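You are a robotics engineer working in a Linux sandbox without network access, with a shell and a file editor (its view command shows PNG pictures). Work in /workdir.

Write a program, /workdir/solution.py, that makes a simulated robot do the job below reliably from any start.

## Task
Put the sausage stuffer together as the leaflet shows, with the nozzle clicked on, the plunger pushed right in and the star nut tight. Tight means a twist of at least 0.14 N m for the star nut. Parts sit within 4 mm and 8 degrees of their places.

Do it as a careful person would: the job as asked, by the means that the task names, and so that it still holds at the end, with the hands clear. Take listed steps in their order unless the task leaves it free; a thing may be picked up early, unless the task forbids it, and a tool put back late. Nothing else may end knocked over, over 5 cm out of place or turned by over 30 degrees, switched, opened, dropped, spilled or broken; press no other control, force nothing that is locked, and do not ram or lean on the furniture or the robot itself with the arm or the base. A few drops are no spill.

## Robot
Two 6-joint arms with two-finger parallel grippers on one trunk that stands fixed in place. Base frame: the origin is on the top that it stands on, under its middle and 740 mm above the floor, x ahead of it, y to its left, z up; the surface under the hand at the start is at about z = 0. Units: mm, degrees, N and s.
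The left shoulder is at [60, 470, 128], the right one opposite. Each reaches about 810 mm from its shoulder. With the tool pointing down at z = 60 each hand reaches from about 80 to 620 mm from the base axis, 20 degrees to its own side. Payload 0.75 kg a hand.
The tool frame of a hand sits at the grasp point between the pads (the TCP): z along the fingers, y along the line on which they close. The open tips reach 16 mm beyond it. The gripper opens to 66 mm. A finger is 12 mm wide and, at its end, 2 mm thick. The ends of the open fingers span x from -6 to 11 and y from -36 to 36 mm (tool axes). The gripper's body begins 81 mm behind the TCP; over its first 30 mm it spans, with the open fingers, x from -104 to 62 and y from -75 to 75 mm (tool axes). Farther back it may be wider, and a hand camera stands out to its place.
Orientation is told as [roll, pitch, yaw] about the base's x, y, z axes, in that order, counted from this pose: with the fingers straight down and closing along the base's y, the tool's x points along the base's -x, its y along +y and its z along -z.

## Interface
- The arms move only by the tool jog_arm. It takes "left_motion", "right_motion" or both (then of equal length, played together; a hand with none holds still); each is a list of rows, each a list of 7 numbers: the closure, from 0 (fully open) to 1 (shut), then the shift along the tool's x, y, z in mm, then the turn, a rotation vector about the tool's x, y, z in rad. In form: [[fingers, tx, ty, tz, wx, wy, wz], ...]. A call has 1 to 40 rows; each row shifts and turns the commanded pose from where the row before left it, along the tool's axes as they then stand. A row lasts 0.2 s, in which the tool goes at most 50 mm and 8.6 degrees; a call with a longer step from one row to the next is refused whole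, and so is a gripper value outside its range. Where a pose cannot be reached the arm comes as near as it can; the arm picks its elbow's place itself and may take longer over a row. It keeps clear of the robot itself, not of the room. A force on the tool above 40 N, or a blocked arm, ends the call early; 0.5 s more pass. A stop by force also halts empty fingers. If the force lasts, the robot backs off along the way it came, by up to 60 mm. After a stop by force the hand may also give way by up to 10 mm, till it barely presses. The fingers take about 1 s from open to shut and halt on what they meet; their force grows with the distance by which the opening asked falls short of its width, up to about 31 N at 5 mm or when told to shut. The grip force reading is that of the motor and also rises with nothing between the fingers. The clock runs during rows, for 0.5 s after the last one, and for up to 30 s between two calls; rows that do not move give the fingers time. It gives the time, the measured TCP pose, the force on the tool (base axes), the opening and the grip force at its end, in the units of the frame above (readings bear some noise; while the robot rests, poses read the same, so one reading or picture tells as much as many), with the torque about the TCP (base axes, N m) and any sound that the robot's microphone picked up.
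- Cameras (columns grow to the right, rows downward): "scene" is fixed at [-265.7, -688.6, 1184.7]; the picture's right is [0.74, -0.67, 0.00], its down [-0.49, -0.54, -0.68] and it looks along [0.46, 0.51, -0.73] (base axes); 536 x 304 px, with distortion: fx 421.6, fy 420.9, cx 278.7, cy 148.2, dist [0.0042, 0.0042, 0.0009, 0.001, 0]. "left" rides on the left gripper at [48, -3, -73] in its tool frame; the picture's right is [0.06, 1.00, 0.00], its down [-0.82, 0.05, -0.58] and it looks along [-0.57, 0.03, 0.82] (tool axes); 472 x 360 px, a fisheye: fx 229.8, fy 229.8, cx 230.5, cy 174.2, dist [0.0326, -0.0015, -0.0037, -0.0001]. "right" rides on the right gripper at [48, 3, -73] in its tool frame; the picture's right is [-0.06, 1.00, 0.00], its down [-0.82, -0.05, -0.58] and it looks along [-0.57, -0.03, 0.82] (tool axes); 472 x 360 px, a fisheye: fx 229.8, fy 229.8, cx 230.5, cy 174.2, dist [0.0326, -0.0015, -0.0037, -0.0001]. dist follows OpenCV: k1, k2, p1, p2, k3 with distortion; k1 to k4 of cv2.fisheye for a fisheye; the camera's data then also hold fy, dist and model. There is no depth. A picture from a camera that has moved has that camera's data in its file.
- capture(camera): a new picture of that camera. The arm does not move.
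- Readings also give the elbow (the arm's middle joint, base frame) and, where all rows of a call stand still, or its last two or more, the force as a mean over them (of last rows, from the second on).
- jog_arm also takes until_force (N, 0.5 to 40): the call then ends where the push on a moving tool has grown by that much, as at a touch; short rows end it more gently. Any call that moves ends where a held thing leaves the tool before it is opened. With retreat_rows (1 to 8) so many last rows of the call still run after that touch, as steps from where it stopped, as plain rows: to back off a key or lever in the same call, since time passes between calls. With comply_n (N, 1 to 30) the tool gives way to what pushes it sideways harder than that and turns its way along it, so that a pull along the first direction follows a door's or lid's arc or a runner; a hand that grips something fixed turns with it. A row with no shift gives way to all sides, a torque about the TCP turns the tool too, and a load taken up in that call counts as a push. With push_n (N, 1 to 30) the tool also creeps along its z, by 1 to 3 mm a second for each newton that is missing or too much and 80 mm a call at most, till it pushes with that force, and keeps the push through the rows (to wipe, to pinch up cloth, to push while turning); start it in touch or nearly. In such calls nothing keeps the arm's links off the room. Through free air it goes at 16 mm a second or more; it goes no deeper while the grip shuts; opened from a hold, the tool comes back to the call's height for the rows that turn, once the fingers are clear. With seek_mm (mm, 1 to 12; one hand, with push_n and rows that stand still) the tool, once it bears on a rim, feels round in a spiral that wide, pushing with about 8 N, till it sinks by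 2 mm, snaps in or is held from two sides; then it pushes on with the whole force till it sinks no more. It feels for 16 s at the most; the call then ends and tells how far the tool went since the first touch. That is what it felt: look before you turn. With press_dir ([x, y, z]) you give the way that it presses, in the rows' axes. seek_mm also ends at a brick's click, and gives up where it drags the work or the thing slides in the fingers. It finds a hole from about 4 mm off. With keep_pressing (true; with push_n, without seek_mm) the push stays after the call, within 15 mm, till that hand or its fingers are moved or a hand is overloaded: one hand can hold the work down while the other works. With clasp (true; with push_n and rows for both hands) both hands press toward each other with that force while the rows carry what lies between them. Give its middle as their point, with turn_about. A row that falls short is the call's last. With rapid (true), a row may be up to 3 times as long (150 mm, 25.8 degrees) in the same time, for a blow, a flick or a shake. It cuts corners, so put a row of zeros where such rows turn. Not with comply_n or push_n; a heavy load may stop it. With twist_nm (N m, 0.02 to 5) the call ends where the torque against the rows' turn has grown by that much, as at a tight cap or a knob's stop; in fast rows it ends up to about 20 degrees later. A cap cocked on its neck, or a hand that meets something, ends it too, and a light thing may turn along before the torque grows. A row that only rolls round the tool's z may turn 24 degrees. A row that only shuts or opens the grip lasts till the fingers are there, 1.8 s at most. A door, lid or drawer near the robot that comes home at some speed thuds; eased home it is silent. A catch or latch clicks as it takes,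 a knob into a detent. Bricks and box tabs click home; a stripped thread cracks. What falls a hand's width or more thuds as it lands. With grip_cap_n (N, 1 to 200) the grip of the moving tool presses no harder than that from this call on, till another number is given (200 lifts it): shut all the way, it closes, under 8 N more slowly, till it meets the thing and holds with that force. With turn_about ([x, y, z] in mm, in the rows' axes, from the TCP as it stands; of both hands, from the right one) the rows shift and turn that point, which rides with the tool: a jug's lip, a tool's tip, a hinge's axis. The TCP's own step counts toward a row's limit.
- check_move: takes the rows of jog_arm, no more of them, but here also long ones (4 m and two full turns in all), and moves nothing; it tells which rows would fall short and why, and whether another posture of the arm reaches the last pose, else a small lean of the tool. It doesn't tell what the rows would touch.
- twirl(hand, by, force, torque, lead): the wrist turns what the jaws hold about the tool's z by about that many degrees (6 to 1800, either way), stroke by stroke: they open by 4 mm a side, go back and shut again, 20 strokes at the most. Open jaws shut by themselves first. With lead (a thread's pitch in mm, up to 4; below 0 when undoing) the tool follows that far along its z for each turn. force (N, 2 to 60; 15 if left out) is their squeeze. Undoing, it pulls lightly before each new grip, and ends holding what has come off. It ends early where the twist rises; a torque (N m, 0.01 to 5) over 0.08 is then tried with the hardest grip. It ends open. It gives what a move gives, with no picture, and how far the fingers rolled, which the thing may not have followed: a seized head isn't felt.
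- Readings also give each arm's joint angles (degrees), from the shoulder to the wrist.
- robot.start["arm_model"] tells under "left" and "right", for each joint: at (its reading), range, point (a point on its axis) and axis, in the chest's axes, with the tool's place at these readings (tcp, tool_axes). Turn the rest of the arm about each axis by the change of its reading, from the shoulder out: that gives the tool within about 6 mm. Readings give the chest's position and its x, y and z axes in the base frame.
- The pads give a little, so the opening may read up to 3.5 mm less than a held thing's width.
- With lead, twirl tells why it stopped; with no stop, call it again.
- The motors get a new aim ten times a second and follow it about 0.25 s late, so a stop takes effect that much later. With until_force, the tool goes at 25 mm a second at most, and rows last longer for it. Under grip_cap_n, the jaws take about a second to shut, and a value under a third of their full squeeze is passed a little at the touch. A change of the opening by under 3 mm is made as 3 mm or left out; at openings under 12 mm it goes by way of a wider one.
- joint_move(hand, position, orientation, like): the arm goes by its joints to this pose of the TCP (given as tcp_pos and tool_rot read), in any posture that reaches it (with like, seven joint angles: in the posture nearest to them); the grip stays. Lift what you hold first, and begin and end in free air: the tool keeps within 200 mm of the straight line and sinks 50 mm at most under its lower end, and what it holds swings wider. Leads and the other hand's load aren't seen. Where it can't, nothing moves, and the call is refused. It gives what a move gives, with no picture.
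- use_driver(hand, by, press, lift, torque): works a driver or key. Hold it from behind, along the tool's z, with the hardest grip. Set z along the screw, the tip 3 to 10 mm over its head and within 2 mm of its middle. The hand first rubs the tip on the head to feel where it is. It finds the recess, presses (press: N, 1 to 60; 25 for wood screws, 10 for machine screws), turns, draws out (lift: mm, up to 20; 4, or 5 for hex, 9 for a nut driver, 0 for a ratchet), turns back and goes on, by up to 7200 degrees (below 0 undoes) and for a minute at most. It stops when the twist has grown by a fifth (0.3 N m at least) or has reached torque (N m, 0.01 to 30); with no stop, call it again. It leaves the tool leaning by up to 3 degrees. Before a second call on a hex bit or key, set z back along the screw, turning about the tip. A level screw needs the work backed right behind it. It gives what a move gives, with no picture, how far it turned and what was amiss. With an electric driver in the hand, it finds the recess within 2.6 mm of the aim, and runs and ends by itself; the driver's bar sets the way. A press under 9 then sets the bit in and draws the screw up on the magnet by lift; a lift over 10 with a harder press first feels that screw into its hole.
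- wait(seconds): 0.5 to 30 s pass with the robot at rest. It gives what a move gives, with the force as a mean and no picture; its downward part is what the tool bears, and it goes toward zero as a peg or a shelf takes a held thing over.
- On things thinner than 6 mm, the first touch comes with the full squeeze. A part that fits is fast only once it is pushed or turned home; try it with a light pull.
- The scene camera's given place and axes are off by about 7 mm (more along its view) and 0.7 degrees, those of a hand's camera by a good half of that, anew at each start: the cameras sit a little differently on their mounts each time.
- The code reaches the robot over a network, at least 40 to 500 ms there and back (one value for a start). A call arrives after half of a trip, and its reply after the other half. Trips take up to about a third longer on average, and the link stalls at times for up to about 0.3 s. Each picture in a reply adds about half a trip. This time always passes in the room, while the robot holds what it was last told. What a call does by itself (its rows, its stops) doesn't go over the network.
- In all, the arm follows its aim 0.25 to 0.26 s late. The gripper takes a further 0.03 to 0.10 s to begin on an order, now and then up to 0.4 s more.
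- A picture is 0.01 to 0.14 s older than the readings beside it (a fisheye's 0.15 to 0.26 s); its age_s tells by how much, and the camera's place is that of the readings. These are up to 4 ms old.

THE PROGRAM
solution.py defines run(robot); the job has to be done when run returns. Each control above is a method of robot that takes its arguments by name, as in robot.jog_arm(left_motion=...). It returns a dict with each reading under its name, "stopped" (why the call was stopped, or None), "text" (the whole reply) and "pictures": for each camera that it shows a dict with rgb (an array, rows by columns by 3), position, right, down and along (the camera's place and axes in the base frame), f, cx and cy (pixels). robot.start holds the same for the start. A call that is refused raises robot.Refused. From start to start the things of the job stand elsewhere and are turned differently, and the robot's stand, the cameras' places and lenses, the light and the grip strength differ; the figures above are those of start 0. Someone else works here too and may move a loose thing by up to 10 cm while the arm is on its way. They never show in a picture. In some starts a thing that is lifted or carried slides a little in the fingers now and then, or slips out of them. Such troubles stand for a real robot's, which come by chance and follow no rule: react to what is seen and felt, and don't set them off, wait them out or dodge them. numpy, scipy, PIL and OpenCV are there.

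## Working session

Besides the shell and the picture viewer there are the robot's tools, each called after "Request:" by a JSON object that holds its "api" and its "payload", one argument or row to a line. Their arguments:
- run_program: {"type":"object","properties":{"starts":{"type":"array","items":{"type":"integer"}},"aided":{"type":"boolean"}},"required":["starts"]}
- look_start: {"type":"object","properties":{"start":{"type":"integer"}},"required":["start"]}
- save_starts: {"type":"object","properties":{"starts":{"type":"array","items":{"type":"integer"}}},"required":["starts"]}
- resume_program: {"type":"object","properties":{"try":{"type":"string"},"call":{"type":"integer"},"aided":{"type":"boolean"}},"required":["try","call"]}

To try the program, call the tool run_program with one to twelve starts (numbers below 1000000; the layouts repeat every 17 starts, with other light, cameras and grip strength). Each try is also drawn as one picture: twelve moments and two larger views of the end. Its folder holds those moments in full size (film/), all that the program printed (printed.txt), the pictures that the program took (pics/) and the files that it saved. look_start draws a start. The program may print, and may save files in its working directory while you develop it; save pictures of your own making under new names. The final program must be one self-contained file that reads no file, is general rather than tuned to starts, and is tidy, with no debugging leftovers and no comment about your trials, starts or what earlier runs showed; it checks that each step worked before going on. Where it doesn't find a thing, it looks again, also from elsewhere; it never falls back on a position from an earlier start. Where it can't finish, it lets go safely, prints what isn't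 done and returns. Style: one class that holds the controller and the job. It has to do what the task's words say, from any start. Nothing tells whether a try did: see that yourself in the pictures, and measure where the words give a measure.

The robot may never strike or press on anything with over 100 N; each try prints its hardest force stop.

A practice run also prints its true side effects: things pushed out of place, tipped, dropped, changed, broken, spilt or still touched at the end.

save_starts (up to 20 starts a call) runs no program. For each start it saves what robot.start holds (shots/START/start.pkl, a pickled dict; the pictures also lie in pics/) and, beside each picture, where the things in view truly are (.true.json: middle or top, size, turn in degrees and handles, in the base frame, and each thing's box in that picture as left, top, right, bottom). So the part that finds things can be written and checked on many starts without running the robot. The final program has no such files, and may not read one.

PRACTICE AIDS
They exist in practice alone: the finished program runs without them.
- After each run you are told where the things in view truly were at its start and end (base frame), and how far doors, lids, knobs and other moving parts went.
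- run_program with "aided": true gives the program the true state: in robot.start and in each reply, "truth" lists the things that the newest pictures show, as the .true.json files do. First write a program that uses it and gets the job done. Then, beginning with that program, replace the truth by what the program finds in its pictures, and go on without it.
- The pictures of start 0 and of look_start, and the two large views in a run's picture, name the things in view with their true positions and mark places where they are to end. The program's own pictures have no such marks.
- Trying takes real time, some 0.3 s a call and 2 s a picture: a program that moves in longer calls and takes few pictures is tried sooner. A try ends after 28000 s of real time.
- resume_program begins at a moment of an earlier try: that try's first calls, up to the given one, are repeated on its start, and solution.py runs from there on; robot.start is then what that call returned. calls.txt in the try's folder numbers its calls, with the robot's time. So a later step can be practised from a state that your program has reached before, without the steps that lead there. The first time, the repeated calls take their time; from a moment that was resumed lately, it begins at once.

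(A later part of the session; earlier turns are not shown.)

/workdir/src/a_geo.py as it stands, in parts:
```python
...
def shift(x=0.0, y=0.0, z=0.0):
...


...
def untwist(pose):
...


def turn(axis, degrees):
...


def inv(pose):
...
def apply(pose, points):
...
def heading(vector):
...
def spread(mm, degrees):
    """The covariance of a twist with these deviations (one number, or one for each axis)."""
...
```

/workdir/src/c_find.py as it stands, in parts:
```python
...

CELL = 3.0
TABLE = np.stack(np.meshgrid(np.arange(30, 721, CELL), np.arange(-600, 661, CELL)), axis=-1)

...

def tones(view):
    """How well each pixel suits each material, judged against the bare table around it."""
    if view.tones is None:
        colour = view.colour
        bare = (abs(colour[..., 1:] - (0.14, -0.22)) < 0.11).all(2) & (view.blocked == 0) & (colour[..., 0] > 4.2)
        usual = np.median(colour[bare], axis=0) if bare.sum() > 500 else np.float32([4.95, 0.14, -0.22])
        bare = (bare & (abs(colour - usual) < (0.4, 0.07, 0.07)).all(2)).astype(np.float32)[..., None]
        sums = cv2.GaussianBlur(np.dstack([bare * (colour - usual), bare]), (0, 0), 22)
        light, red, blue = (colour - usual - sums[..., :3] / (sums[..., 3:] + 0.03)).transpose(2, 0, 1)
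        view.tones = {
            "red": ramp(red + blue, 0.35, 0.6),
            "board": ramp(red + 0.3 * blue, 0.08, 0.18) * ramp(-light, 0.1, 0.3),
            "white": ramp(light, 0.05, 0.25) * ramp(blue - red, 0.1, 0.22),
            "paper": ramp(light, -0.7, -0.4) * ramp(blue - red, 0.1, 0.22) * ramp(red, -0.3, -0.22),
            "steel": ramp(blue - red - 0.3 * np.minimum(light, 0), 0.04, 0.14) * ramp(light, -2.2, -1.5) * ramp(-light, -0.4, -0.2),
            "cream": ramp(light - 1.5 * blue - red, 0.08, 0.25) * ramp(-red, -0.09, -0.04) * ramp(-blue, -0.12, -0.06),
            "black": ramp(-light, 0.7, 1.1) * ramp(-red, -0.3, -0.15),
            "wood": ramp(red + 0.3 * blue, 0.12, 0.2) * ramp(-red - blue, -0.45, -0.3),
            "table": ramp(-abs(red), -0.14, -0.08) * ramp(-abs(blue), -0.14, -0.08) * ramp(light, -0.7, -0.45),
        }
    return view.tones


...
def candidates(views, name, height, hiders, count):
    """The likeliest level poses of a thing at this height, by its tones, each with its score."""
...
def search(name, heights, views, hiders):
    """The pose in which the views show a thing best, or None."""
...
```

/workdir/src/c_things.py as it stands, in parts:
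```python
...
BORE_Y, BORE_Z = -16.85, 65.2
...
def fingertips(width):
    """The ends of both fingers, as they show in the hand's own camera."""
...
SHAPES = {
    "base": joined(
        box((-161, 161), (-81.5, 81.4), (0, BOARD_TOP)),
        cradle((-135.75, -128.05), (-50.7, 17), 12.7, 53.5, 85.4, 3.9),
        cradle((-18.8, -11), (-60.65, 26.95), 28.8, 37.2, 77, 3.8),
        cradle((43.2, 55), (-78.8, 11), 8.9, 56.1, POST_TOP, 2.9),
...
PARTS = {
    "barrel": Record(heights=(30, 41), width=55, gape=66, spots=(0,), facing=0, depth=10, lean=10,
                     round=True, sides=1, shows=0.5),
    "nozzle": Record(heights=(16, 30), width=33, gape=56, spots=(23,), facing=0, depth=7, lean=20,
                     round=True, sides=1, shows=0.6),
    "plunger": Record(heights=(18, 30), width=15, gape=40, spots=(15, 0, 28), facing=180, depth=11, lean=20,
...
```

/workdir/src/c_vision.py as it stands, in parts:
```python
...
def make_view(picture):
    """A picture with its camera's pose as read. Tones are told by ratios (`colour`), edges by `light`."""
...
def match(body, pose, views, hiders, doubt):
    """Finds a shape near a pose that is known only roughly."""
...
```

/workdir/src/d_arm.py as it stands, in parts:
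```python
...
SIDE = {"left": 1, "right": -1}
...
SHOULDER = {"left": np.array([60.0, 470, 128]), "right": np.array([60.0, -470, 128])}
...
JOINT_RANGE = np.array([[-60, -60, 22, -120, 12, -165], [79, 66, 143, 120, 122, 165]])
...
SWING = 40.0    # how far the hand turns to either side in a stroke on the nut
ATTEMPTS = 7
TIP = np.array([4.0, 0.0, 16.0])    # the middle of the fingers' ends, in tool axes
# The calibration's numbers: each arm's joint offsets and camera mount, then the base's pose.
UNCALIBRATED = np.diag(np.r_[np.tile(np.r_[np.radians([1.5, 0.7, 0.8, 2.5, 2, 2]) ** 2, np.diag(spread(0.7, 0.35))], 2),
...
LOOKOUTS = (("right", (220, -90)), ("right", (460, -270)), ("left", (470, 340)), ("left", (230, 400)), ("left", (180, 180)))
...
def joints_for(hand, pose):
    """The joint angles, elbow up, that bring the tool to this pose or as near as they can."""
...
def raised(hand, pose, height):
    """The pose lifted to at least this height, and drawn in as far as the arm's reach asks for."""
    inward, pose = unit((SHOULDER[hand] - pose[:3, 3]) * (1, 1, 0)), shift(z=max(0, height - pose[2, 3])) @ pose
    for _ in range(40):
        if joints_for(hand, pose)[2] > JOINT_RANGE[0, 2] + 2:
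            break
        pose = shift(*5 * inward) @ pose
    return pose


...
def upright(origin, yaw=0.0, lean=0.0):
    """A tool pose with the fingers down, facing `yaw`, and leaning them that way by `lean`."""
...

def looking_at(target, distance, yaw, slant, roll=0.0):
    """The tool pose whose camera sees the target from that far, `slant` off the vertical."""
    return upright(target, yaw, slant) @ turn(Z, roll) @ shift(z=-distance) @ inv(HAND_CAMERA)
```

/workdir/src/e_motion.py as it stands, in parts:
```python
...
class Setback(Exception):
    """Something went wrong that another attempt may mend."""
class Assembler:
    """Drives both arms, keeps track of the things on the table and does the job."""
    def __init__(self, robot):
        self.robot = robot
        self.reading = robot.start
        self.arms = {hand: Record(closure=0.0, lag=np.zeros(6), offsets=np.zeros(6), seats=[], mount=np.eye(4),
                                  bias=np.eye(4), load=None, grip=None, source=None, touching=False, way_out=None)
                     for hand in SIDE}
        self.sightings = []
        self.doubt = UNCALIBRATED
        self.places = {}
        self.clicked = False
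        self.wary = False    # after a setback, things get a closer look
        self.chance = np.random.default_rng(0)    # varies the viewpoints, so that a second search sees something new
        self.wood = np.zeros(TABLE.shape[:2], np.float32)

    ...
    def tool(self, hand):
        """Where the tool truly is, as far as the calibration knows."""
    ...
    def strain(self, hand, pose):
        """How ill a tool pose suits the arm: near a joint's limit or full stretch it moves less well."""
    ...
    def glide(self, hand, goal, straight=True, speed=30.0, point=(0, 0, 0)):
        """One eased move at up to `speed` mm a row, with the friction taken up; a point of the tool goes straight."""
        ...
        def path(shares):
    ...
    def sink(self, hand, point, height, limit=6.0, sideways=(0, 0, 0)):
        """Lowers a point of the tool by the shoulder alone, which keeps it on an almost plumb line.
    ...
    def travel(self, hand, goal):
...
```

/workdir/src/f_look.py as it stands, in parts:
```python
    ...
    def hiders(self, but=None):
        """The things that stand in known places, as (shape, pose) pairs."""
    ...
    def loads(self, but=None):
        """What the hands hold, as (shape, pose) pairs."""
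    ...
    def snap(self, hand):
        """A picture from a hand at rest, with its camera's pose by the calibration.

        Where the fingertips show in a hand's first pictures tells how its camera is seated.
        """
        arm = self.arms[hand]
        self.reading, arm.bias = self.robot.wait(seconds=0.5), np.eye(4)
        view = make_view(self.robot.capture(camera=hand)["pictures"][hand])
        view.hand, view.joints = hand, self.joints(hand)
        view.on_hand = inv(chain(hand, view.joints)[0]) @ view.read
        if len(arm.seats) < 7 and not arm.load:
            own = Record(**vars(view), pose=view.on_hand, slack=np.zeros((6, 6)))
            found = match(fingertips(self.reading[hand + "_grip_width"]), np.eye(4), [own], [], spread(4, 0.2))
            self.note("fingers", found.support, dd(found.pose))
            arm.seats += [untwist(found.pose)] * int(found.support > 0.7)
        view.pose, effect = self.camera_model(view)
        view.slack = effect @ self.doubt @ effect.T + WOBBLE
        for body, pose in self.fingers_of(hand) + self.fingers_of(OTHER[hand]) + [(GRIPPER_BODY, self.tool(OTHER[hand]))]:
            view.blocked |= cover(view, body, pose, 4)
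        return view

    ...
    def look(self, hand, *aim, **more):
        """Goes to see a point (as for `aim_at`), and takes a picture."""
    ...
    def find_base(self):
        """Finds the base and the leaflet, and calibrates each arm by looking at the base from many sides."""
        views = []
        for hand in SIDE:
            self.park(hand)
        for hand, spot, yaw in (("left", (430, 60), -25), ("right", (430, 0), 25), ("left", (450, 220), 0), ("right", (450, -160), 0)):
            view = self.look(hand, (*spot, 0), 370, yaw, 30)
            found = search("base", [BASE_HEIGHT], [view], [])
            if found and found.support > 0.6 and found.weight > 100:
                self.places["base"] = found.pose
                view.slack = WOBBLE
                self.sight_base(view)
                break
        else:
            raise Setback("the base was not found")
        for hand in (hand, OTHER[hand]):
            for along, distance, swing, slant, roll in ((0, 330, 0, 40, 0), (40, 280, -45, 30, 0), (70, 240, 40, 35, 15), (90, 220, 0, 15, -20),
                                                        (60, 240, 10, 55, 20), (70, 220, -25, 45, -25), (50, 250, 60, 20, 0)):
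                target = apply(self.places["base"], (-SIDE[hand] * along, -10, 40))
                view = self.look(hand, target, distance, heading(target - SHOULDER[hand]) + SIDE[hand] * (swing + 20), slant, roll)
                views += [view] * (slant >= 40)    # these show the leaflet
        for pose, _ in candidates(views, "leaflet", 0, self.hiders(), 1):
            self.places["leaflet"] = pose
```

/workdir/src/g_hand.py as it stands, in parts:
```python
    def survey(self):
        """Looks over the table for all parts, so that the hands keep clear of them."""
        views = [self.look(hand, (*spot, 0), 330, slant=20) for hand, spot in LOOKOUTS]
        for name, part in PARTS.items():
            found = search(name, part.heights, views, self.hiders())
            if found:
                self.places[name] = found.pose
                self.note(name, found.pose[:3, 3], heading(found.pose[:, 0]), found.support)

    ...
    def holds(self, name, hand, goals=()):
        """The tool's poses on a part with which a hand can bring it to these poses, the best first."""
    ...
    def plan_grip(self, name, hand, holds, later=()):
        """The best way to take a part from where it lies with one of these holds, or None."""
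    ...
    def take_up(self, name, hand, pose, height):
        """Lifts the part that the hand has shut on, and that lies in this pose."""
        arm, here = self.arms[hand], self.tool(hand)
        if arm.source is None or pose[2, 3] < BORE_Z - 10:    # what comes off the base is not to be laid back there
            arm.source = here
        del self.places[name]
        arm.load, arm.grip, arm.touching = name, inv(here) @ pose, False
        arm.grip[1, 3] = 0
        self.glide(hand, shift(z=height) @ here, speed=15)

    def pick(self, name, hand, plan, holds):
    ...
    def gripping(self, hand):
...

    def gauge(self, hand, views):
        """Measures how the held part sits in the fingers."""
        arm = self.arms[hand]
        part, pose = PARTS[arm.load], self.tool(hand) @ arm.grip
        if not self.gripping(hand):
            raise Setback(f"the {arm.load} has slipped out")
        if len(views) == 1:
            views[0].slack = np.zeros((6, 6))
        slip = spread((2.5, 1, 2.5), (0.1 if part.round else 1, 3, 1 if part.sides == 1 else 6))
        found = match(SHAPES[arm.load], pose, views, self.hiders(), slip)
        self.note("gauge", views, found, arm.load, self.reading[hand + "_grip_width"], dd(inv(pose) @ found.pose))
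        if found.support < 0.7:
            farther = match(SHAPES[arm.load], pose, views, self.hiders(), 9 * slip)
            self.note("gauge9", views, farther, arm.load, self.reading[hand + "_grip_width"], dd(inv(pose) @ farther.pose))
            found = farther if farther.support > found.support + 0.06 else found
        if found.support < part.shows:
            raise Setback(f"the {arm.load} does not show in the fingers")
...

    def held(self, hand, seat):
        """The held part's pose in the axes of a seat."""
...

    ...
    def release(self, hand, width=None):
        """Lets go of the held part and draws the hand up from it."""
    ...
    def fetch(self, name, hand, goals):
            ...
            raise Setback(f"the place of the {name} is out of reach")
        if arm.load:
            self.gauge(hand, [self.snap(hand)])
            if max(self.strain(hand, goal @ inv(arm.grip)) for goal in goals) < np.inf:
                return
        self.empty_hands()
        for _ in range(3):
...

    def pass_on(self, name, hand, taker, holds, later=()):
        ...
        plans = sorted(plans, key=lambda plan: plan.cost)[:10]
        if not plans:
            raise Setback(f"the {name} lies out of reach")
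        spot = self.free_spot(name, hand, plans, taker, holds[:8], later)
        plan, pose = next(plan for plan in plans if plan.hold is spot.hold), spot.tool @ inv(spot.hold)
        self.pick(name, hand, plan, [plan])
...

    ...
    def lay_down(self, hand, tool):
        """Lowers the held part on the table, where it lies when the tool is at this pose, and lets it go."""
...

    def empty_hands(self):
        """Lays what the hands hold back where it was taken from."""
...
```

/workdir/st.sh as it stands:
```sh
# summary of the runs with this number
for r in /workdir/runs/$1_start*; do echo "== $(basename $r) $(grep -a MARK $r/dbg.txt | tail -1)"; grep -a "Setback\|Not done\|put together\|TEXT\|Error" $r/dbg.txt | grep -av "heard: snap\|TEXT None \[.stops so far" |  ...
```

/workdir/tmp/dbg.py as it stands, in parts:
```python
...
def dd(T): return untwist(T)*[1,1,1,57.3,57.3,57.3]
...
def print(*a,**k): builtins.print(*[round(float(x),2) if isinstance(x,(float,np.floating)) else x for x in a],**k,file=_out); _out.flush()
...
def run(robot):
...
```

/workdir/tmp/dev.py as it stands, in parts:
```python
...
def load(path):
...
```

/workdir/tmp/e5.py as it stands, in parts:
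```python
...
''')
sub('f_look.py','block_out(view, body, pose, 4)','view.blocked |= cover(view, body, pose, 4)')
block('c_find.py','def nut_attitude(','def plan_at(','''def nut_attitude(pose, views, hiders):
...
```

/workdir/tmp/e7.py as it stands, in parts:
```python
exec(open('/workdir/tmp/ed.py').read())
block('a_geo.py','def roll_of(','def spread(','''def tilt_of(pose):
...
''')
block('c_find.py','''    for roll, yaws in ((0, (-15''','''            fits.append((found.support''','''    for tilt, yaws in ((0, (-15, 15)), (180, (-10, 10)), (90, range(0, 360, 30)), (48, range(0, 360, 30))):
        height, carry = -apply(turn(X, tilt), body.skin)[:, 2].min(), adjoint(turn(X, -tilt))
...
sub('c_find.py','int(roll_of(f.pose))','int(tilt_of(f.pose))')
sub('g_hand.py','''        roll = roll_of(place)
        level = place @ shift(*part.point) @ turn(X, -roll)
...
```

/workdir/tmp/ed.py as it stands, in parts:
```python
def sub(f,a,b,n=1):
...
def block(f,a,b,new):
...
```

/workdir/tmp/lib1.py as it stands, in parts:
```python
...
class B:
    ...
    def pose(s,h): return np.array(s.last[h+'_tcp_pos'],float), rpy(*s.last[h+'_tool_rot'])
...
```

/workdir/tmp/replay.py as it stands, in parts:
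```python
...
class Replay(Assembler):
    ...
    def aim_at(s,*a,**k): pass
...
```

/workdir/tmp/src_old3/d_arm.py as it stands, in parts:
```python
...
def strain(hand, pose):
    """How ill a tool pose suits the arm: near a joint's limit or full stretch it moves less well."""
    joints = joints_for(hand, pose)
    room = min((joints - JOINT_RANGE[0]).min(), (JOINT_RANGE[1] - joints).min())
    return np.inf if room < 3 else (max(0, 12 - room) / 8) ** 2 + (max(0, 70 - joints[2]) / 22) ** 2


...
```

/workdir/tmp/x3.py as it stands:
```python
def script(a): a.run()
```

```bash
cd /workdir && cat > tmp/tc2.py <<'E'
exec(open('/workdir/tmp/dev.py').read())
out=pickle.load(open('/workdir/tmp/tc.pkl','rb'))
def table_colour(view):
    colour=view.colour[(view.blocked==0)&(view.colour[...,0]>4.2)]
    usual=np.float32([5,0.13,-0.21])
    for window in (0.25,0.12,0.08):
        usual=np.median(colour[(abs(colour-usual)[:,1:]<window).all(1)],axis=0)
    return usual
E=[]
for st,h,ms in out:
    p=sorted(glob.glob(f'/workdir/runs/0*_start{st}/pics/000_{h}.png'))[0]
    j=json.load(open(p[:-3]+'json')); j['rgb']=cv2.imread(p)[:,:,::-1].copy()
    u=table_colour(make_view(j)); E.append((abs(u-np.median(ms,0)[:3])[1:].max(),st,h,u,ms[0][:3],np.median(ms,0)[:3]))
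for e in sorted(E,key=lambda e:-e[0])[:8]: print(*e)
print(np.percentile([e[0] for e in E],[50,90]))
ims=[]
for e in sorted(E,key=lambda e:-e[0])[:3]:
    r=max(glob.glob(f'/workdir/runs/0*_start{e[1]}'),key=lambda r:len(glob.glob(r+'/pics/*.png')))
    ps=sorted(glob.glob(r+f'/pics/*_{e[2]}.png'),key=lambda p:int(os.path.basename(p).split('_')[0]))[:6]
    ims.append(np.hstack([cv2.resize(cv2.imread(p),(236,180)) for p in ps]))
cv2.imwrite('/workdir/tmp/a.png',np.vstack(ims))
E
python3 tmp/tc2.py
```

```text
0.05329287052154541 29 right [ 4.93  0.13 -0.23] [ 4.7   0.16 -0.24] [ 5.15  0.1  -0.18]
0.049372196197509766 56 right [ 5.04  0.16 -0.25] [ 5.02  0.16 -0.26] [ 5.23  0.15 -0.2 ]
0.04743024706840515 59 left [ 5.26  0.12 -0.19] [ 5.31  0.11 -0.18] [ 4.99  0.14 -0.23]
0.046800896525382996 73 right [ 5.07  0.16 -0.19] [ 5.03  0.17 -0.2 ] [ 5.23  0.14 -0.15]
0.04463154077529907 22 left [ 4.95  0.12 -0.24] [ 5.17  0.01 -0.06] [ 5.05  0.11 -0.2 ]
0.04164178669452667 39 right [ 4.86  0.14 -0.24] [ 4.84  0.14 -0.24] [ 4.96  0.1  -0.2 ]
0.034146517515182495 85 right [ 5.09  0.15 -0.26] [ 5.08  0.15 -0.26] [ 5.16  0.14 -0.22]
0.031655073165893555 75 right [ 5.1   0.15 -0.23] [ 5.24  0.14 -0.19] [ 5.23  0.14 -0.19]
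[0.01 0.02]
```

View /workdir/tmp/a.png

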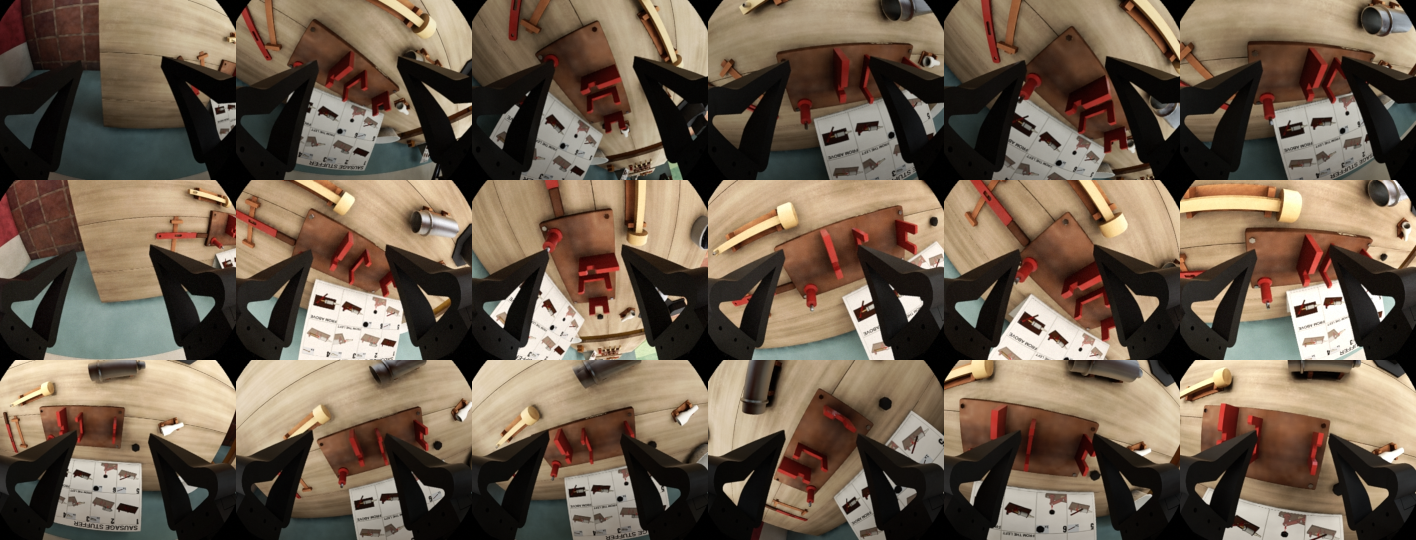

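```bash
cd /workdir && cat > tmp/fz.py <<'E'
exec(open('/workdir/tmp/dev.py').read())
import collections
st=pickle.load(open('/workdir/runs/052_start60/state_survey.pkl','rb'))
class F(Assembler):
    def __init__(s):
        vars(s).update(pickle.loads(pickle.dumps(st))); s.J={h:joints_for(h,upright((300,SIDE[h]*440,260))) for h in SIDE}; s.bad=collections.Counter(); s.n=0
        s.reading=dict(s.reading,left_grip_width=66,right_grip_width=66)
    def note(s,*a): pass
    def joints(s,h): return s.J[h]
    def drive(s,h,aims):
        aims=np.array(aims); s.n+=1
        over=np.maximum(aims-JOINT_RANGE[1],JOINT_RANGE[0]-aims)
        if over.max()>1.5:
            j=over.max(0).argmax(); s.bad[(j+1,'hi' if (aims[:,j]>JOINT_RANGE[1,j]).any() else 'lo','end' if over[-1].max()>1.5 else 'mid')]+=1
        if abs(np.diff(np.r_[[s.J[h]],aims],axis=0)).max()>25: s.bad['jump']+=1
        s.J[h]=np.clip(aims[-1],*JOINT_RANGE)
a=F(); rng=np.random.default_rng(int(sys.argv[1])); t=time.time()
for k in range(120):
    p=np.r_[rng.uniform(80,560),rng.uniform(-420,450),10]; h='left' if p[1]>0 else 'right'; a.wary=k%2
    try:
        kind=k%4
        if kind==0: a.aim_at(h,p,300,heading(p-SHOULDER[h])+rng.uniform(-90,90),15)
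        if kind==1: a.aim_at(h,p,210,heading(p-SHOULDER[h])+rng.uniform(-140,140),45)
        if kind==2: a.aim_at(h,p,300,heading(p-SHOULDER[h])+rng.uniform(-150,150),40)
        if kind==3:
            name=rng.choice(['lever','plunger','nozzle','barrel','nut']); old=a.places[name]; a.places[name]=shift(*p[:2],PARTS[name].heights[0])@turn(Z,rng.uniform(0,360))
            plan=a.plan_grip(name,h,a.holds(name,h))
            if plan:
                a.travel(h,raised(h,plan.tool,a.places[name][2,3]+85)); a.glide(h,shift(z=38)@plan.tool,speed=15); a.glide(h,plan.tool,speed=15); a.glide(h,shift(z=60)@plan.tool,speed=15)
                if k%8==3: a.glide(h,raised(h,a.tool(h),min(a.tool(h)[2,3]+70,170)))
            a.places[name]=old
    except Setback as e: a.bad[str(e)]+=1
print(a.n,dict(a.bad),time.time()-t)
E
nproc; for i in 1 2 3 4; do OMP_NUM_THREADS=1 timeout 500 python3 tmp/fz.py $i & done; wait
```

```text
2
264 {} 28.581726551055908
271 {} 28.95991015434265
275 {} 29.28307604789734
277 {} 29.328991651535034
```

```bash
cd /workdir && cat tmp/ed.py; cat > tmp/e1.py <<'E'
exec(open('/workdir/tmp/ed.py').read())
# the table's colour for each camera
sub('c_find.py','''def tones(view):
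    """How well each pixel suits each material, judged against the bare table around it."""
    if view.tones is None:
        colour = view.colour
        bare = (abs(colour[..., 1:] - (0.14, -0.22)) < 0.11).all(2) & (view.blocked == 0) & (colour[..., 0] > 4.2)
        usual = np.median(colour[bare], axis=0) if bare.sum() > 500 else np.float32([4.95, 0.14, -0.22])
        bare = (bare & (abs(colour - usual) < (0.4, 0.07, 0.07)).all(2)).astype(np.float32)[..., None]
''','''def table_colour(view, usual, margins):
    """The bare table's colour in a view, narrowed down from the usual one by these margins, and where it shows."""
    for margin in margins:
        bare = (abs(view.colour - usual)[..., 1:] < margin).all(2) & (view.blocked == 0) & (view.colour[..., 0] > 4.2)
        usual = np.median(view.colour[bare], axis=0) if bare.sum() > 500 else usual
    return usual, bare


def tones(view):
    """How well each pixel suits each material, judged against the bare table around it."""
    if view.tones is None:
        colour, (usual, bare) = view.colour, table_colour(view, view.table, [0.11])
        bare = (bare & (abs(colour - usual) < (0.4, 0.07, 0.07)).all(2)).astype(np.float32)[..., None]
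''')
sub('c_find.py','''CELL = 3.0
''','''BIRCH = np.float32([5.0, 0.13, -0.21])    # about the table's colour, before each camera's own cast
CELL = 3.0
''')
sub('d_arm.py','''                     for hand in SIDE}
        self.sightings''','''                     for hand in SIDE}
        self.casts = {hand: table_colour(make_view(robot.start["pictures"][hand]), BIRCH, (0.25, 0.12, 0.08))[0] for hand in SIDE}
        self.sightings''')
sub('f_look.py','''        view.hand, view.joints = hand, self.joints(hand)
''','''        view.hand, view.joints, view.table = hand, self.joints(hand), self.casts[hand]
''')
sub('f_look.py','''        for pose, _ in candidates(views, "leaflet", 0, self.hiders(), 1):
            self.places["leaflet"] = pose
''','''        for pose, _ in candidates(views, "leaflet", 0, self.hiders(), 3)[::-1]:
            if pose[0, 3] > self.places["base"][0, 3] + 80:    # it stands behind the base
                self.places["leaflet"] = pose
''')
sub('d_arm.py','''        if joints_for(hand, pose)[2] > JOINT_RANGE[0, 2] + 2:
            break
''','''        joints = joints_for(hand, pose)
        if joints[2] > JOINT_RANGE[0, 2] + 2 and joints[4] < JOINT_RANGE[1, 4] - 2:
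            break
''')
sub('d_arm.py','ATTEMPTS = 7','ATTEMPTS = 10')
E
python3 tmp/e1.py; grep -n "colour" src/*.py | cut -c1-150
```

```text
def sub(f,a,b,n=1):
    f='/workdir/src/'+f; s=open(f).read(); assert s.count(a)>=1,(f,a); assert n==0 or s.count(a)==1,('ambiguous',f,a); open(f,'w').write(s.replace(a,b))
def block(f,a,b,new):
    f='/workdir/src/'+f; s=open(f).read(); i=s.index(a); j=s.index(b,i+1) if b else len(s); open(f,'w').write(s[:i]+new+s[j:])
src/c_find.py:5:BIRCH = np.float32([5.0, 0.13, -0.21])    # about the table's colour, before each camera's own cast
src/c_find.py:35:def table_colour(view, usual, margins):
src/c_find.py:36:    """The bare table's colour in a view, narrowed down from the usual one by these margins, and where it shows."""
src/c_find.py:38:        bare = (abs(view.colour - usual)[..., 1:] < margin).all(2) & (view.blocked == 0) & (view.colour[..., 0] > 4.2)
src/c_find.py:39:        usual = np.median(view.colour[bare], axis=0) if bare.sum() > 500 else usual
src/c_find.py:46:        colour, (usual, bare) = view.colour, table_colour(view, view.table, [0.11])
src/c_find.py:47:        bare = (bare & (abs(colour - usual) < (0.4, 0.07, 0.07)).all(2)).astype(np.float32)[..., None]
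src/c_find.py:48:        sums = cv2.GaussianBlur(np.dstack([bare * (colour - usual), bare]), (0, 0), 22)
src/c_find.py:49:        light, red, blue = (colour - usual - sums[..., :3] / (sums[..., 3:] + 0.03)).transpose(2, 0, 1)
src/c_vision.py:24:    """A picture with its camera's pose as read. Tones are told by ratios (`colour`), edges by `light`."""
src/c_vision.py:26:    colour, light = (np.dstack([image.mean(2), image[..., 0] - image[..., 1], image[..., 2] - image[..., 1]])
src/c_vision.py:33:    return Record(lens=picture, colour=colour, light=light * CHANNEL_WEIGHTS, blocked=np.uint8(~free),
src/c_vision.py:131:        right, down = (cv2.Sobel(view.colour * CHANNEL_WEIGHTS, -1, *order) / 4 for order in ((1, 0), (0, 1)))Traceback (most recent call last):
  File "/workdir/tmp/e1.py", line 28, in <module>
    sub('d_arm.py','''                     for hand in SIDE}
    ~~~^^^^^^^^^^^^^^^^^^^^^^^^^^^^^^^^^^^^^^^^^^^^^^^^^^^^^
            self.sightings''','''                     for hand in SIDE}
            ^^^^^^^^^^^^^^^^^^^^^^^^^^^^^^^^^^^^^^^^^^^^^^^^^^^^^^^^^^^
            self.casts = {hand: table_colour(make_view(robot.start["pictures"][hand]), BIRCH, (0.25, 0.12, 0.08))[0] for hand in SIDE}
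            ^^^^^^^^^^^^^^^^^^^^^^^^^^^^^^^^^^^^^^^^^^^^^^^^^^^^^^^^^^^^^^^^^^^^^^^^^^^^^^^^^^^^^^^^^^^^^^^^^^^^^^^^^^^^^^^^^^^^^^^^^^
            self.sightings''')
            ^^^^^^^^^^^^^^^^^^
  File "<string>", line 2, in sub
AssertionError: ('/workdir/src/d_arm.py', '                     for hand in SIDE}\n        self.sightings')
```

```bash
cd /workdir && cat > tmp/tc3.py <<'E'
exec(open('/workdir/tmp/dev.py').read())
out=pickle.load(open('/workdir/tmp/tc.pkl','rb'))
E=[]
for st,h,ms in out:
    r=max(glob.glob(f'/workdir/runs/0*_start{st}'),key=lambda r:len(glob.glob(r+'/pics/*.png')))
    ps=[p for p in sorted(glob.glob(r+f'/pics/*_{h}.png'),key=lambda p:int(os.path.basename(p).split('_')[0])) if '/000_' not in p]
    us=[]
    for p in ps[:8]:
        j=json.load(open(p[:-3]+'json')); j['rgb']=cv2.imread(p)[:,:,::-1].copy()
        us.append(table_colour(make_view(j),BIRCH,(0.25,0.12,0.08))[0])
    E.append((abs(us[0]-np.median(us,0))[1:].max(),st,h,us[0],np.median(us,0),np.median(ms,0)[:3]))
for e in sorted(E,key=lambda e:-e[0])[:6]: print(*e)
for e in sorted(E,key=lambda e:-abs(e[3]-e[5])[1:].max())[:4]: print(*e)
print(np.percentile([e[0] for e in E],[50,90]))
E
python3 tmp/tc3.py
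```

```text
0.032561302 59 right [ 4.97  0.11 -0.18] [ 4.94  0.12 -0.21] [ 4.94  0.12 -0.2 ]
0.027929902 65 right [ 5.22  0.11 -0.21] [ 5.13  0.12 -0.24] [ 5.06  0.12 -0.25]
0.016996264 58 right [ 4.99  0.1  -0.2 ] [ 5.07  0.1  -0.18] [ 5.1   0.09 -0.17]
0.015543461 42 right [ 5.36  0.12 -0.17] [ 5.22  0.13 -0.18] [ 5.21  0.13 -0.18]
0.013022423 0 right [ 5.08  0.12 -0.17] [ 4.96  0.14 -0.18] [ 4.87  0.15 -0.19]
0.013020873 85 left [ 5.17  0.13 -0.2 ] [ 5.16  0.14 -0.22] [ 5.2   0.13 -0.21]
0.0010694265 29 right [ 4.96  0.12 -0.22] [ 4.95  0.12 -0.22] [ 5.15  0.1  -0.18]
0.0007804632 22 left [ 5.01  0.12 -0.24] [ 4.98  0.12 -0.24] [ 5.05  0.11 -0.2 ]
0.012377143 59 left [ 5.13  0.12 -0.19] [ 5.08  0.13 -0.21] [ 4.99  0.14 -0.23]
0.027929902 65 right [ 5.22  0.11 -0.21] [ 5.13  0.12 -0.24] [ 5.06  0.12 -0.25]
[0.   0.01]
```

```bash
cd /workdir && cat > tmp/e2.py <<'E'
exec(open('/workdir/tmp/ed.py').read())
sub('e_motion.py','''        self.arms = {hand: Record(closure=0.0, lag=np.zeros(6), offsets=np.zeros(6), seats=[], mount=np.eye(4),
                                  bias=np.eye(4), load=None, grip=None, source=None, touching=False, way_out=None)
''','''        self.arms = {hand: Record(closure=0.0, lag=np.zeros(6), offsets=np.zeros(6), seats=[], mount=np.eye(4), bias=np.eye(4),
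                                  table=None, load=None, grip=None, first_grip=None, source=None, touching=False, way_out=None)
''')
sub('f_look.py','''        view.hand, view.joints = hand, self.joints(hand)
''','''        if arm.table is None:
            arm.table = table_colour(view, BIRCH, (0.25, 0.12, 0.08))[0]
        view.hand, view.joints, view.table = hand, self.joints(hand), arm.table
''')
sub('f_look.py','''        Where the fingertips show in a hand's first pictures tells how its camera is seated.
''','''        A hand's first pictures tell its camera's colour cast by the table, and how it is seated by the fingertips.
''')
sub('f_look.py','''        for pose, _ in candidates(views, "leaflet", 0, self.hiders(), 1):
            self.places["leaflet"] = pose
''','''        for pose, _ in candidates(views, "leaflet", 0, self.hiders(), 3)[::-1]:
            if pose[0, 3] > self.places["base"][0, 3] + 80:    # it stands behind the base
                self.places["leaflet"] = pose
''')
sub('d_arm.py','''        if joints_for(hand, pose)[2] > JOINT_RANGE[0, 2] + 2:
            break
''','''        joints = joints_for(hand, pose)
        if joints[2] > JOINT_RANGE[0, 2] + 2 and joints[4] < JOINT_RANGE[1, 4] - 2:
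            break
''')
sub('d_arm.py','ATTEMPTS = 7','ATTEMPTS = 10')
sub('d_arm.py','''# The calibration's numbers''','''PADS = np.array([4.0, 0.0, 8.0])    # and where they press on a part
ASKEW = 15.0    # how far a part may swing about the pads before it is taken anew
# The calibration's numbers''')
sub('d_arm.py','''def looking_at(''','''def swung(grip, degrees):
    """A held part's pose in tool axes, once it has swung about the pads."""
    return shift(*PADS) @ turn(Y, degrees) @ shift(*-PADS) @ grip


def looking_at(''')
sub('g_hand.py','''        arm.grip[1, 3] = 0
''','''        arm.grip[1, 3] = 0
        arm.first_grip = arm.grip
''')
block('g_hand.py','    def gauge(self','    def held(self','''    def swing(self, hand):
        """By how many degrees the held part has swung about the pads since it was taken."""
        arm = self.arms[hand]
        return np.degrees(untwist(arm.grip @ inv(arm.first_grip))[4])

    def sight_load(self, hand, views):
        """Measures how the held part sits in the fingers, and tells whether it shows there."""
        arm, tool = self.arms[hand], self.tool(hand)
        part, body = PARTS[arm.load], SHAPES[arm.load]
        if not self.gripping(hand):
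            raise Setback(f"the {arm.load} has slipped out")
        if len(views) == 1:
            views[0].slack = np.zeros((6, 6))
        slip = spread((2.5, 1, 2.5), (0.1 if part.round else 1, 3, 1 if part.sides == 1 else 6))
        found = match(body, tool @ arm.grip, views, self.hiders(), slip)
        self.note("gauge", views, found, arm.load, self.reading[hand + "_grip_width"], dd(inv(tool @ arm.grip) @ found.pose))
        if found.support < 0.7:
            swings = range(-105, 106, 15) if part.sides == 1 and found.support < part.shows + 0.08 else [0]
            farther = max((match(body, tool @ swung(arm.grip, swing), views, self.hiders(), 9 * slip) for swing in swings),
                          key=lambda fitted: fitted.weight * fitted.support)
            self.note("gauge9", views, farther, arm.load, len(swings), dd(inv(tool @ arm.grip) @ farther.pose))
            found = farther if farther.support > found.support + 0.06 else found
        if found.support >= part.shows:
            arm.grip = inv(tool) @ found.pose
        return found.support >= part.shows

    def gauge(self, hand, views):
        """Measures the held part, and makes sure that it still sits about as it was taken."""
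        if not self.sight_load(hand, views):
            raise Setback(f"the {self.arms[hand].load} does not show in the fingers")
        if abs(self.swing(hand)) > ASKEW:
            raise Setback(f"the {self.arms[hand].load} has swung in the fingers")

''')
sub('g_hand.py','''        if arm.load:
            self.gauge(hand, [self.snap(hand)])
            if max(self.strain(hand, goal @ inv(arm.grip)) for goal in goals) < np.inf:
                return
''','''        if (arm.load and self.sight_load(hand, [self.snap(hand)]) and abs(self.swing(hand)) < ASKEW
                and max(self.strain(hand, goal @ inv(arm.grip)) for goal in goals) < np.inf):
            return
''')
block('g_hand.py','    def empty_hands(self',None,'''    def swing_back(self, hand):
        """Stands the hanging end of a swung part where it lay, and leans the part over about it till it is nearly level.

        Tells whether the arm can do so.
        """
        arm = self.arms[hand]
        skin, grips = SHAPES[arm.load].skin, [swung(arm.grip, back) for back in np.linspace(0, -self.swing(hand), 9)]
        foot = skin[apply(arm.source @ grips[4], skin)[:, 2].argmin()]
        place = apply(arm.source @ grips[-1], foot) * (1, 1, 0)
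        tools = [shift(*place - apply(arm.source @ grip, foot)) @ arm.source for grip in grips]
        if max(self.strain(hand, tool) for tool in tools) == np.inf:
            return False
        self.travel(hand, raised(hand, tools[0], tools[0][2, 3] + 45))
        self.glide(hand, shift(z=18) @ tools[0], speed=10)
        self.sink(hand, apply(arm.grip, foot), -8, 2)
        lower = shift(z=self.tool(hand)[2, 3] - tools[0][2, 3] - 3)
        self.note("stands", self.swing(hand), lower[2, 3], self.reading[hand + "_force"])
        for grip, tool in zip(grips, tools):
            if (lower @ tool)[2, 3] > arm.source[2, 3] + 8:
                self.glide(hand, lower @ tool, speed=8)
                arm.grip = grip
                self.note("leans", self.swing(hand), dd(inv(lower @ tool) @ self.tool(hand)), self.reading[hand + "_force"])
        return True

    def feel_down(self, hand):
        """Lowers a part that may hang any way over where it was taken from, and lets go where it first bears."""
        source = self.arms[hand].source
        self.glide(hand, raised(hand, self.tool(hand), 240), speed=15)
        self.travel(hand, raised(hand, source, 240))
        for height in source[2, 3] + np.arange(165, 0, -15):
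            self.glide(hand, raised(hand, source, height), speed=10)
            if not self.sink(hand, (0, 0, 0), height - 17, 3):
                break
        self.release(hand)

    def empty_hands(self):
        """Lays what the hands hold back where it was taken from."""
        for hand, arm in self.arms.items():
            if not arm.load:
                continue
            if self.sight_load(hand, [self.snap(hand)]) and (abs(self.swing(hand)) < ASKEW or self.swing_back(hand)):
                self.travel(hand, raised(hand, arm.source, arm.source[2, 3] + 65))
                self.lay_down(hand, arm.source)
            else:
                self.feel_down(hand)
''')
sub('g_hand.py','''        """Looks over the table for all parts, so that the hands keep clear of them."""
        views = [self.look(hand, (*spot, 0), 330, slant=20) for hand, spot in LOOKOUTS]
        for name, part in PARTS.items():
            found = search(name, part.heights, views, self.hiders())
''','''        """Looks over the table for all loose parts, so that the hands keep clear of them."""
        loose = [name for name in PARTS if name not in self.places or self.places[name][2, 3] < BORE_Z - 10]
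        views = [self.look(hand, (*spot, 0), 330, slant=20) for hand, spot in LOOKOUTS]
        self.places = {name: pose for name, pose in self.places.items() if name not in loose}
        for name in loose:
            found = search(name, PARTS[name].heights, views, self.hiders())
''')
sub('g_hand.py','''        if not plans:
            raise Setback(f"the {name} lies out of reach")
''','''        if not plans:
            self.survey()    # what seems to bar the way may have gone
            raise Setback(f"the {name} lies out of reach")
''')
E
python3 tmp/e2.py; cat > tmp/xs.py <<'E'
def script(a):
    """whole job; plunger and lever swing once in the fingers, by a weak grip for a moment"""
    gauge,count=Assembler.gauge,{}
    def g2(s,hand,views):
        arm=a.arms[hand]; name=arm.load
        count[name]=count.get(name,0)+1
        if name in INJ and count[name]==1:
            here=a.tool(hand); a.glide(hand,raised(hand,here,here[2,3]+INJ[name]),speed=15)
            for cap in (CAP,200):
                a.reading=a.robot.jog_arm(**{hand+'_motion':[[1,0,0,0,0,0,0]]*8},grip_cap_n=cap)
                print('Setback INJECT',name,cap,a.reading[hand+'_grip_width'],a.reading[hand+'_finger_force'])
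            views=[a.snap(hand)]
        return gauge(s,hand,views)
    type(a).gauge=g2
    a.run()
INJ={'plunger':90,'lever':60}; CAP=2
E
sh mk.sh tmp/dbg.py tmp/x3.py
```

```text
(no output)
```

Request:
{"api": "run_program", "payload": {
  "starts": [85,87,89]
}}

```text
start 85: the program ran to its end; ended at 1501 s after 925 calls; force stops 0; side effects: none; picture: runs/060_start85/film.png
truly, at the start (base frame, mm): stuffer barrel middle [273.0, 259.0, 42.0], turned 10.0 degrees; plunger middle [308.0, -132.0, 33.0], turned -83.0 degrees; stuffer lever middle [570.0, -306.0, 8.0], turned -90.0 degrees; sausage nozzle middle [446.0, 379.0, 30.0], turned -141.0 degrees; star nut middle [448.0, 276.0, 11.0], turned 154.0 degrees; nozzle rest middle [444.0, 374.0, 13.0], turned -121.0 degrees; plunger rest middle [307.0, -124.0, 14.0], turned -83.0 degrees; barrel rest middle [269.0, 260.0, 15.0], turned -80.0 degrees; lever rest middle [561.0, -272.0, 8.0], turned 180.0 degrees; leaflet middle [703.0, 117.0, 133.0], turned -89.0 degrees; meat basin middle [680.0, 580.0, 36.0], turned -90.0 degrees
truly, at the end (base frame, mm): stuffer barrel middle [419.0, 119.0, 68.0], turned -1.0 degrees; plunger middle [420.0, 59.0, 68.0], turned -90.0 degrees; stuffer lever middle [401.0, -19.0, 78.0], turned 143.0 degrees; sausage nozzle middle [419.0, 225.0, 68.0], turned -2.0 degrees; star nut middle [490.0, -85.0, 93.0], turned 34.0 degrees; nozzle rest middle [444.0, 374.0, 13.0], turned -121.0 degrees; barrel rest middle [269.0, 260.0, 15.0], turned -80.0 degrees; lever rest middle [561.0, -272.0, 8.0], turned 180.0 degrees; plunger rest middle [304.0, -125.0, 14.0], turned -82.0 degrees

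start 87: the program ran to its end; ended at 1474 s after 1116 calls; force stops 0; side effects: none; picture: runs/060_start87/film.png
truly, at the start (base frame, mm): stuffer barrel middle [192.0, 253.0, 42.0], turned 30.0 degrees; plunger middle [279.0, -96.0, 33.0], turned -53.0 degrees; stuffer lever middle [455.0, -230.0, 8.0], turned -106.0 degrees; sausage nozzle middle [327.0, 401.0, 30.0], turned -75.0 degrees; star nut middle [550.0, 393.0, 11.0], turned -100.0 degrees; plunger rest middle [274.0, -90.0, 14.0], turned -53.0 degrees; nozzle rest middle [330.0, 397.0, 13.0], turned -55.0 degrees; barrel rest middle [188.0, 253.0, 15.0], turned -60.0 degrees; lever rest middle [496.0, -181.0, 8.0], turned -160.0 degrees
truly, at the end (base frame, mm): stuffer barrel middle [419.0, 219.0, 68.0], turned -1.0 degrees; plunger middle [420.0, 158.0, 68.0], turned -90.0 degrees; stuffer lever middle [402.0, 80.0, 78.0], turned 143.0 degrees; sausage nozzle middle [419.0, 325.0, 68.0], turned -178.0 degrees; star nut middle [490.0, 15.0, 93.0], turned -100.0 degrees; nozzle rest middle [330.0, 397.0, 13.0], turned -55.0 degrees; barrel rest middle [189.0, 253.0, 15.0], turned -59.0 degrees; lever rest middle [494.0, -181.0, 8.0], turned -161.0 degrees; plunger rest middle [275.0, -90.0, 14.0], turned -53.0 degrees

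start 89: the program ran to its end; ended at 1810 s after 1373 calls; force stops 0; side effects: none; picture: runs/060_start89/film.png
truly, at the start (base frame, mm): stuffer barrel middle [100.0, 159.0, 42.0], turned 22.0 degrees; plunger middle [123.0, -172.0, 33.0], turned -117.0 degrees; stuffer lever middle [394.0, -205.0, 6.0], turned -175.0 degrees; sausage nozzle middle [195.0, 370.0, 30.0], turned -108.0 degrees; star nut middle [376.0, 300.0, 11.0], turned 18.0 degrees; nozzle rest middle [195.0, 364.0, 13.0], turned -88.0 degrees; leaflet middle [608.0, 157.0, 133.0], turned -90.0 degrees; lever rest middle [380.0, -290.0, 8.0], turned 180.0 degrees; barrel rest middle [96.0, 159.0, 15.0], turned -68.0 degrees; meat basin middle [580.0, 580.0, 36.0], turned -90.0 degrees
truly, at the end (base frame, mm): stuffer barrel middle [319.0, 119.0, 68.0], turned -180.0 degrees; plunger middle [320.0, 59.0, 68.0], turned -90.0 degrees; stuffer lever middle [302.0, -20.0, 78.0], turned 143.0 degrees; sausage nozzle middle [319.0, 226.0, 67.0], turned 174.0 degrees; star nut middle [390.0, -85.0, 93.0], turned 159.0 degrees; nozzle rest middle [195.0, 363.0, 13.0], turned -94.0 degrees; lever rest middle [380.0, -290.0, 8.0], turned 180.0 degrees; meat basin middle [580.0, 580.0, 36.0], turned -90.0 degrees; plunger rest middle [123.0, -169.0, 14.0], turned -117.0 degrees; barrel rest middle [92.0, 158.0, 15.0], turned -67.0 degrees; leaflet middle [608.0, 157.0, 133.0], turned -90.0 degrees
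```

```bash
cd /workdir; sh st.sh 060 200; grep -E "plunger|Setback|stands|leans|laid" runs/060_start85/dbg.txt | grep -v route | cut -c1-190 | head -40
```

```text
== 060_start85 MARK check_lever2 call 924 t=1495
 [303] TEXT stopped in row 6 (right hand): the held thing left the tool; the commanded pose is now the measured one ['stopped in row 6 (right hand): the held thing left the tool; the commanded pose is
Setback while putting the plunger in: stopped in row 6 (right hand): the held thing left the tool; the commanded pose is now the measured one
Setback while putting the lever on: the lever has moved
The stuffer is put together.
== 060_start87 MARK check_lever2 call 1115 t=1468
Setback while putting the lever on: the lever has swung in the fingers
The stuffer is put together.
== 060_start89 MARK check_lever2 call 1372 t=1804
Setback while seating the barrel: the barrel has slipped out
Setback while seating the barrel: the barrel's collar rests on the cradle
Setback while moving the nut aside: the nut has moved
Setback while putting the plunger in: the plunger has swung in the fingers
 [1357] TEXT None ["right hand out of reach, approached as far as the arm can: row 1 (row 1: the arm can't take that pose from this posture; short by 0.0 mm and 3.0 degrees)"]
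The stuffer is put together.
111s [65] plunger [ 306.9 -131.3   32.9] -83.41 0.89
266s [168] laid [ 3.4 -2.6 -1.8 -0.9 -0.7  0.2]
349s [221] laid [ 1.3  0.1  0.8  0.5 -0.6 -0.2]
  located#56 s0.87 w129 l0.81 [ 306.9 -129.5   32.2] ypr -83.4 0.2 -0.1 plunger
  spot#57 s0.90 w122 l0.69 [ 307.6 -131.1   33.9] ypr -83.4 0.3 0.5 plunger
  spot#58 s0.89 w141 l0.72 [ 307.6 -131.5   33.2] ypr -83.4 0.0 0.7 plunger
  spot#59 s0.87 w148 l0.65 [ 307.7 -131.7   32.6] ypr -83.4 -0.2 0.8 plunger
  gauge#60 s0.83 w92 l0.00 [ 305.3 -133.8   88.9] ypr -83.5 -0.3 0.6 plunger 15.1 [ 0.7 -0.5 -0.2  0.1  0.3 -0.3]
MARK plungerheld call 302 t=470
Setback while putting the plunger in: stopped in row 6 (right hand): the held thing left the tool; the commanded pose is now the measured one
  located#61 s0.87 w125 l0.80 [ 305.4 -133.9   31.4] ypr -82.8 -0.7 -1.0 plunger
  attitude#62,63 s0.76 w0 l0.00 [ 305.5 -134.7   33.8] ypr -82.7 0.3 0.8 plunger 0.84
  spot#64 s0.89 w126 l0.65 [ 306.1 -134.4   33.9] ypr -82.7 0.7 1.5 plunger
  spot#65 s0.88 w146 l0.69 [ 306.1 -134.9   33.4] ypr -82.7 0.2 1.4 plunger
  spot#66 s0.87 w156 l0.42 [ 306.1 -135.2   32.7] ypr -82.7 -0.2 1.3 plunger
  gauge#67 s0.81 w95 l0.00 [ 304.8 -136.6   89.6] ypr -82.5 -0.1 0.6 plunger 15.1 [ 0.  -0.2 -0.3 -0.4  0.2 -0.3]
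MARK plungerheld call 334 t=514
  gauge#68 s0.88 w99 l0.00 [421.2 -74.5 137.6] ypr -90.2 0.3 -0.1 plunger 15.1 [ 0.7 -0.1  0.4 -0.  -0.3 -0.1]
  gauge#69,70 s0.72 w142 l0.00 [419.6 -69.8 110.7] ypr -90.2 0.4 0.1 plunger 15.1 [-2.4  0.1 -0.3  0.1 -0.4 -0.1]
  gauge#71,72 s0.80 w124 l0.00 [420.  -73.9  68.3] ypr -90.1 -0.2 -0.6 plunger 15.1 [ 0.2 -0.4 -0.   0.   0.4 -0.1]
  gauge#73,74 s0.80 w127 l0.00 [419.3 -74.   69.7] ypr -90.5 -0.8 0.6 plunger 15.1 [ 0.3 -0.2  0.2 -0.   2.2 -0.4]
  gauge#75,76 s0.93 w82 l0.00 [419. -38.  67.] ypr -89.4 -2.0 0.3 plunger 15.1 [-0.   0.7 -0.3 -0.1  3.   0.4]
MARK fit_plunger call 389 t=576
  part#77 s0.82 w84 l0.00 [419.3 -34.5  68.1] ypr -88.9 -1.1 0.5 plunger [94.  -0.5  0.9  0.5  1.2  1.1]
  part#78 s0.86 w72 l0.00 [418.8  58.5  67.9] ypr -89.8 0.0 -0.4 plunger [ 1.  -1.   0.8 -0.4  0.   0.2]
MARK push_plunger call 409 t=607
Setback while putting the lever on: the lever has moved
  part#86,87 s0.85 w133 l0.00 [418.9  59.1  67.2] ypr -90.0 -0.2 0.5 plunger [ 0.3 -0.5 -0.1  0.5  0.2  0.1]
798s [511] laid [-0.2 -0.6  0.5 -0.1  0.9 -0. ]
  part#123,124 s0.84 w91 l0.00 [419.2  58.7  67.3] ypr -89.8 -0.1 0.2 plunger [ 0.3 -0.1  0.1  0.3  0.1  0.2]
  part#153,154 s0.84 w92 l0.00 [419.2  58.5  67.4] ypr -89.8 -0.0 0.1 plunger [ 0.6 -0.   0.2  0.1  0.   0.3]
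```

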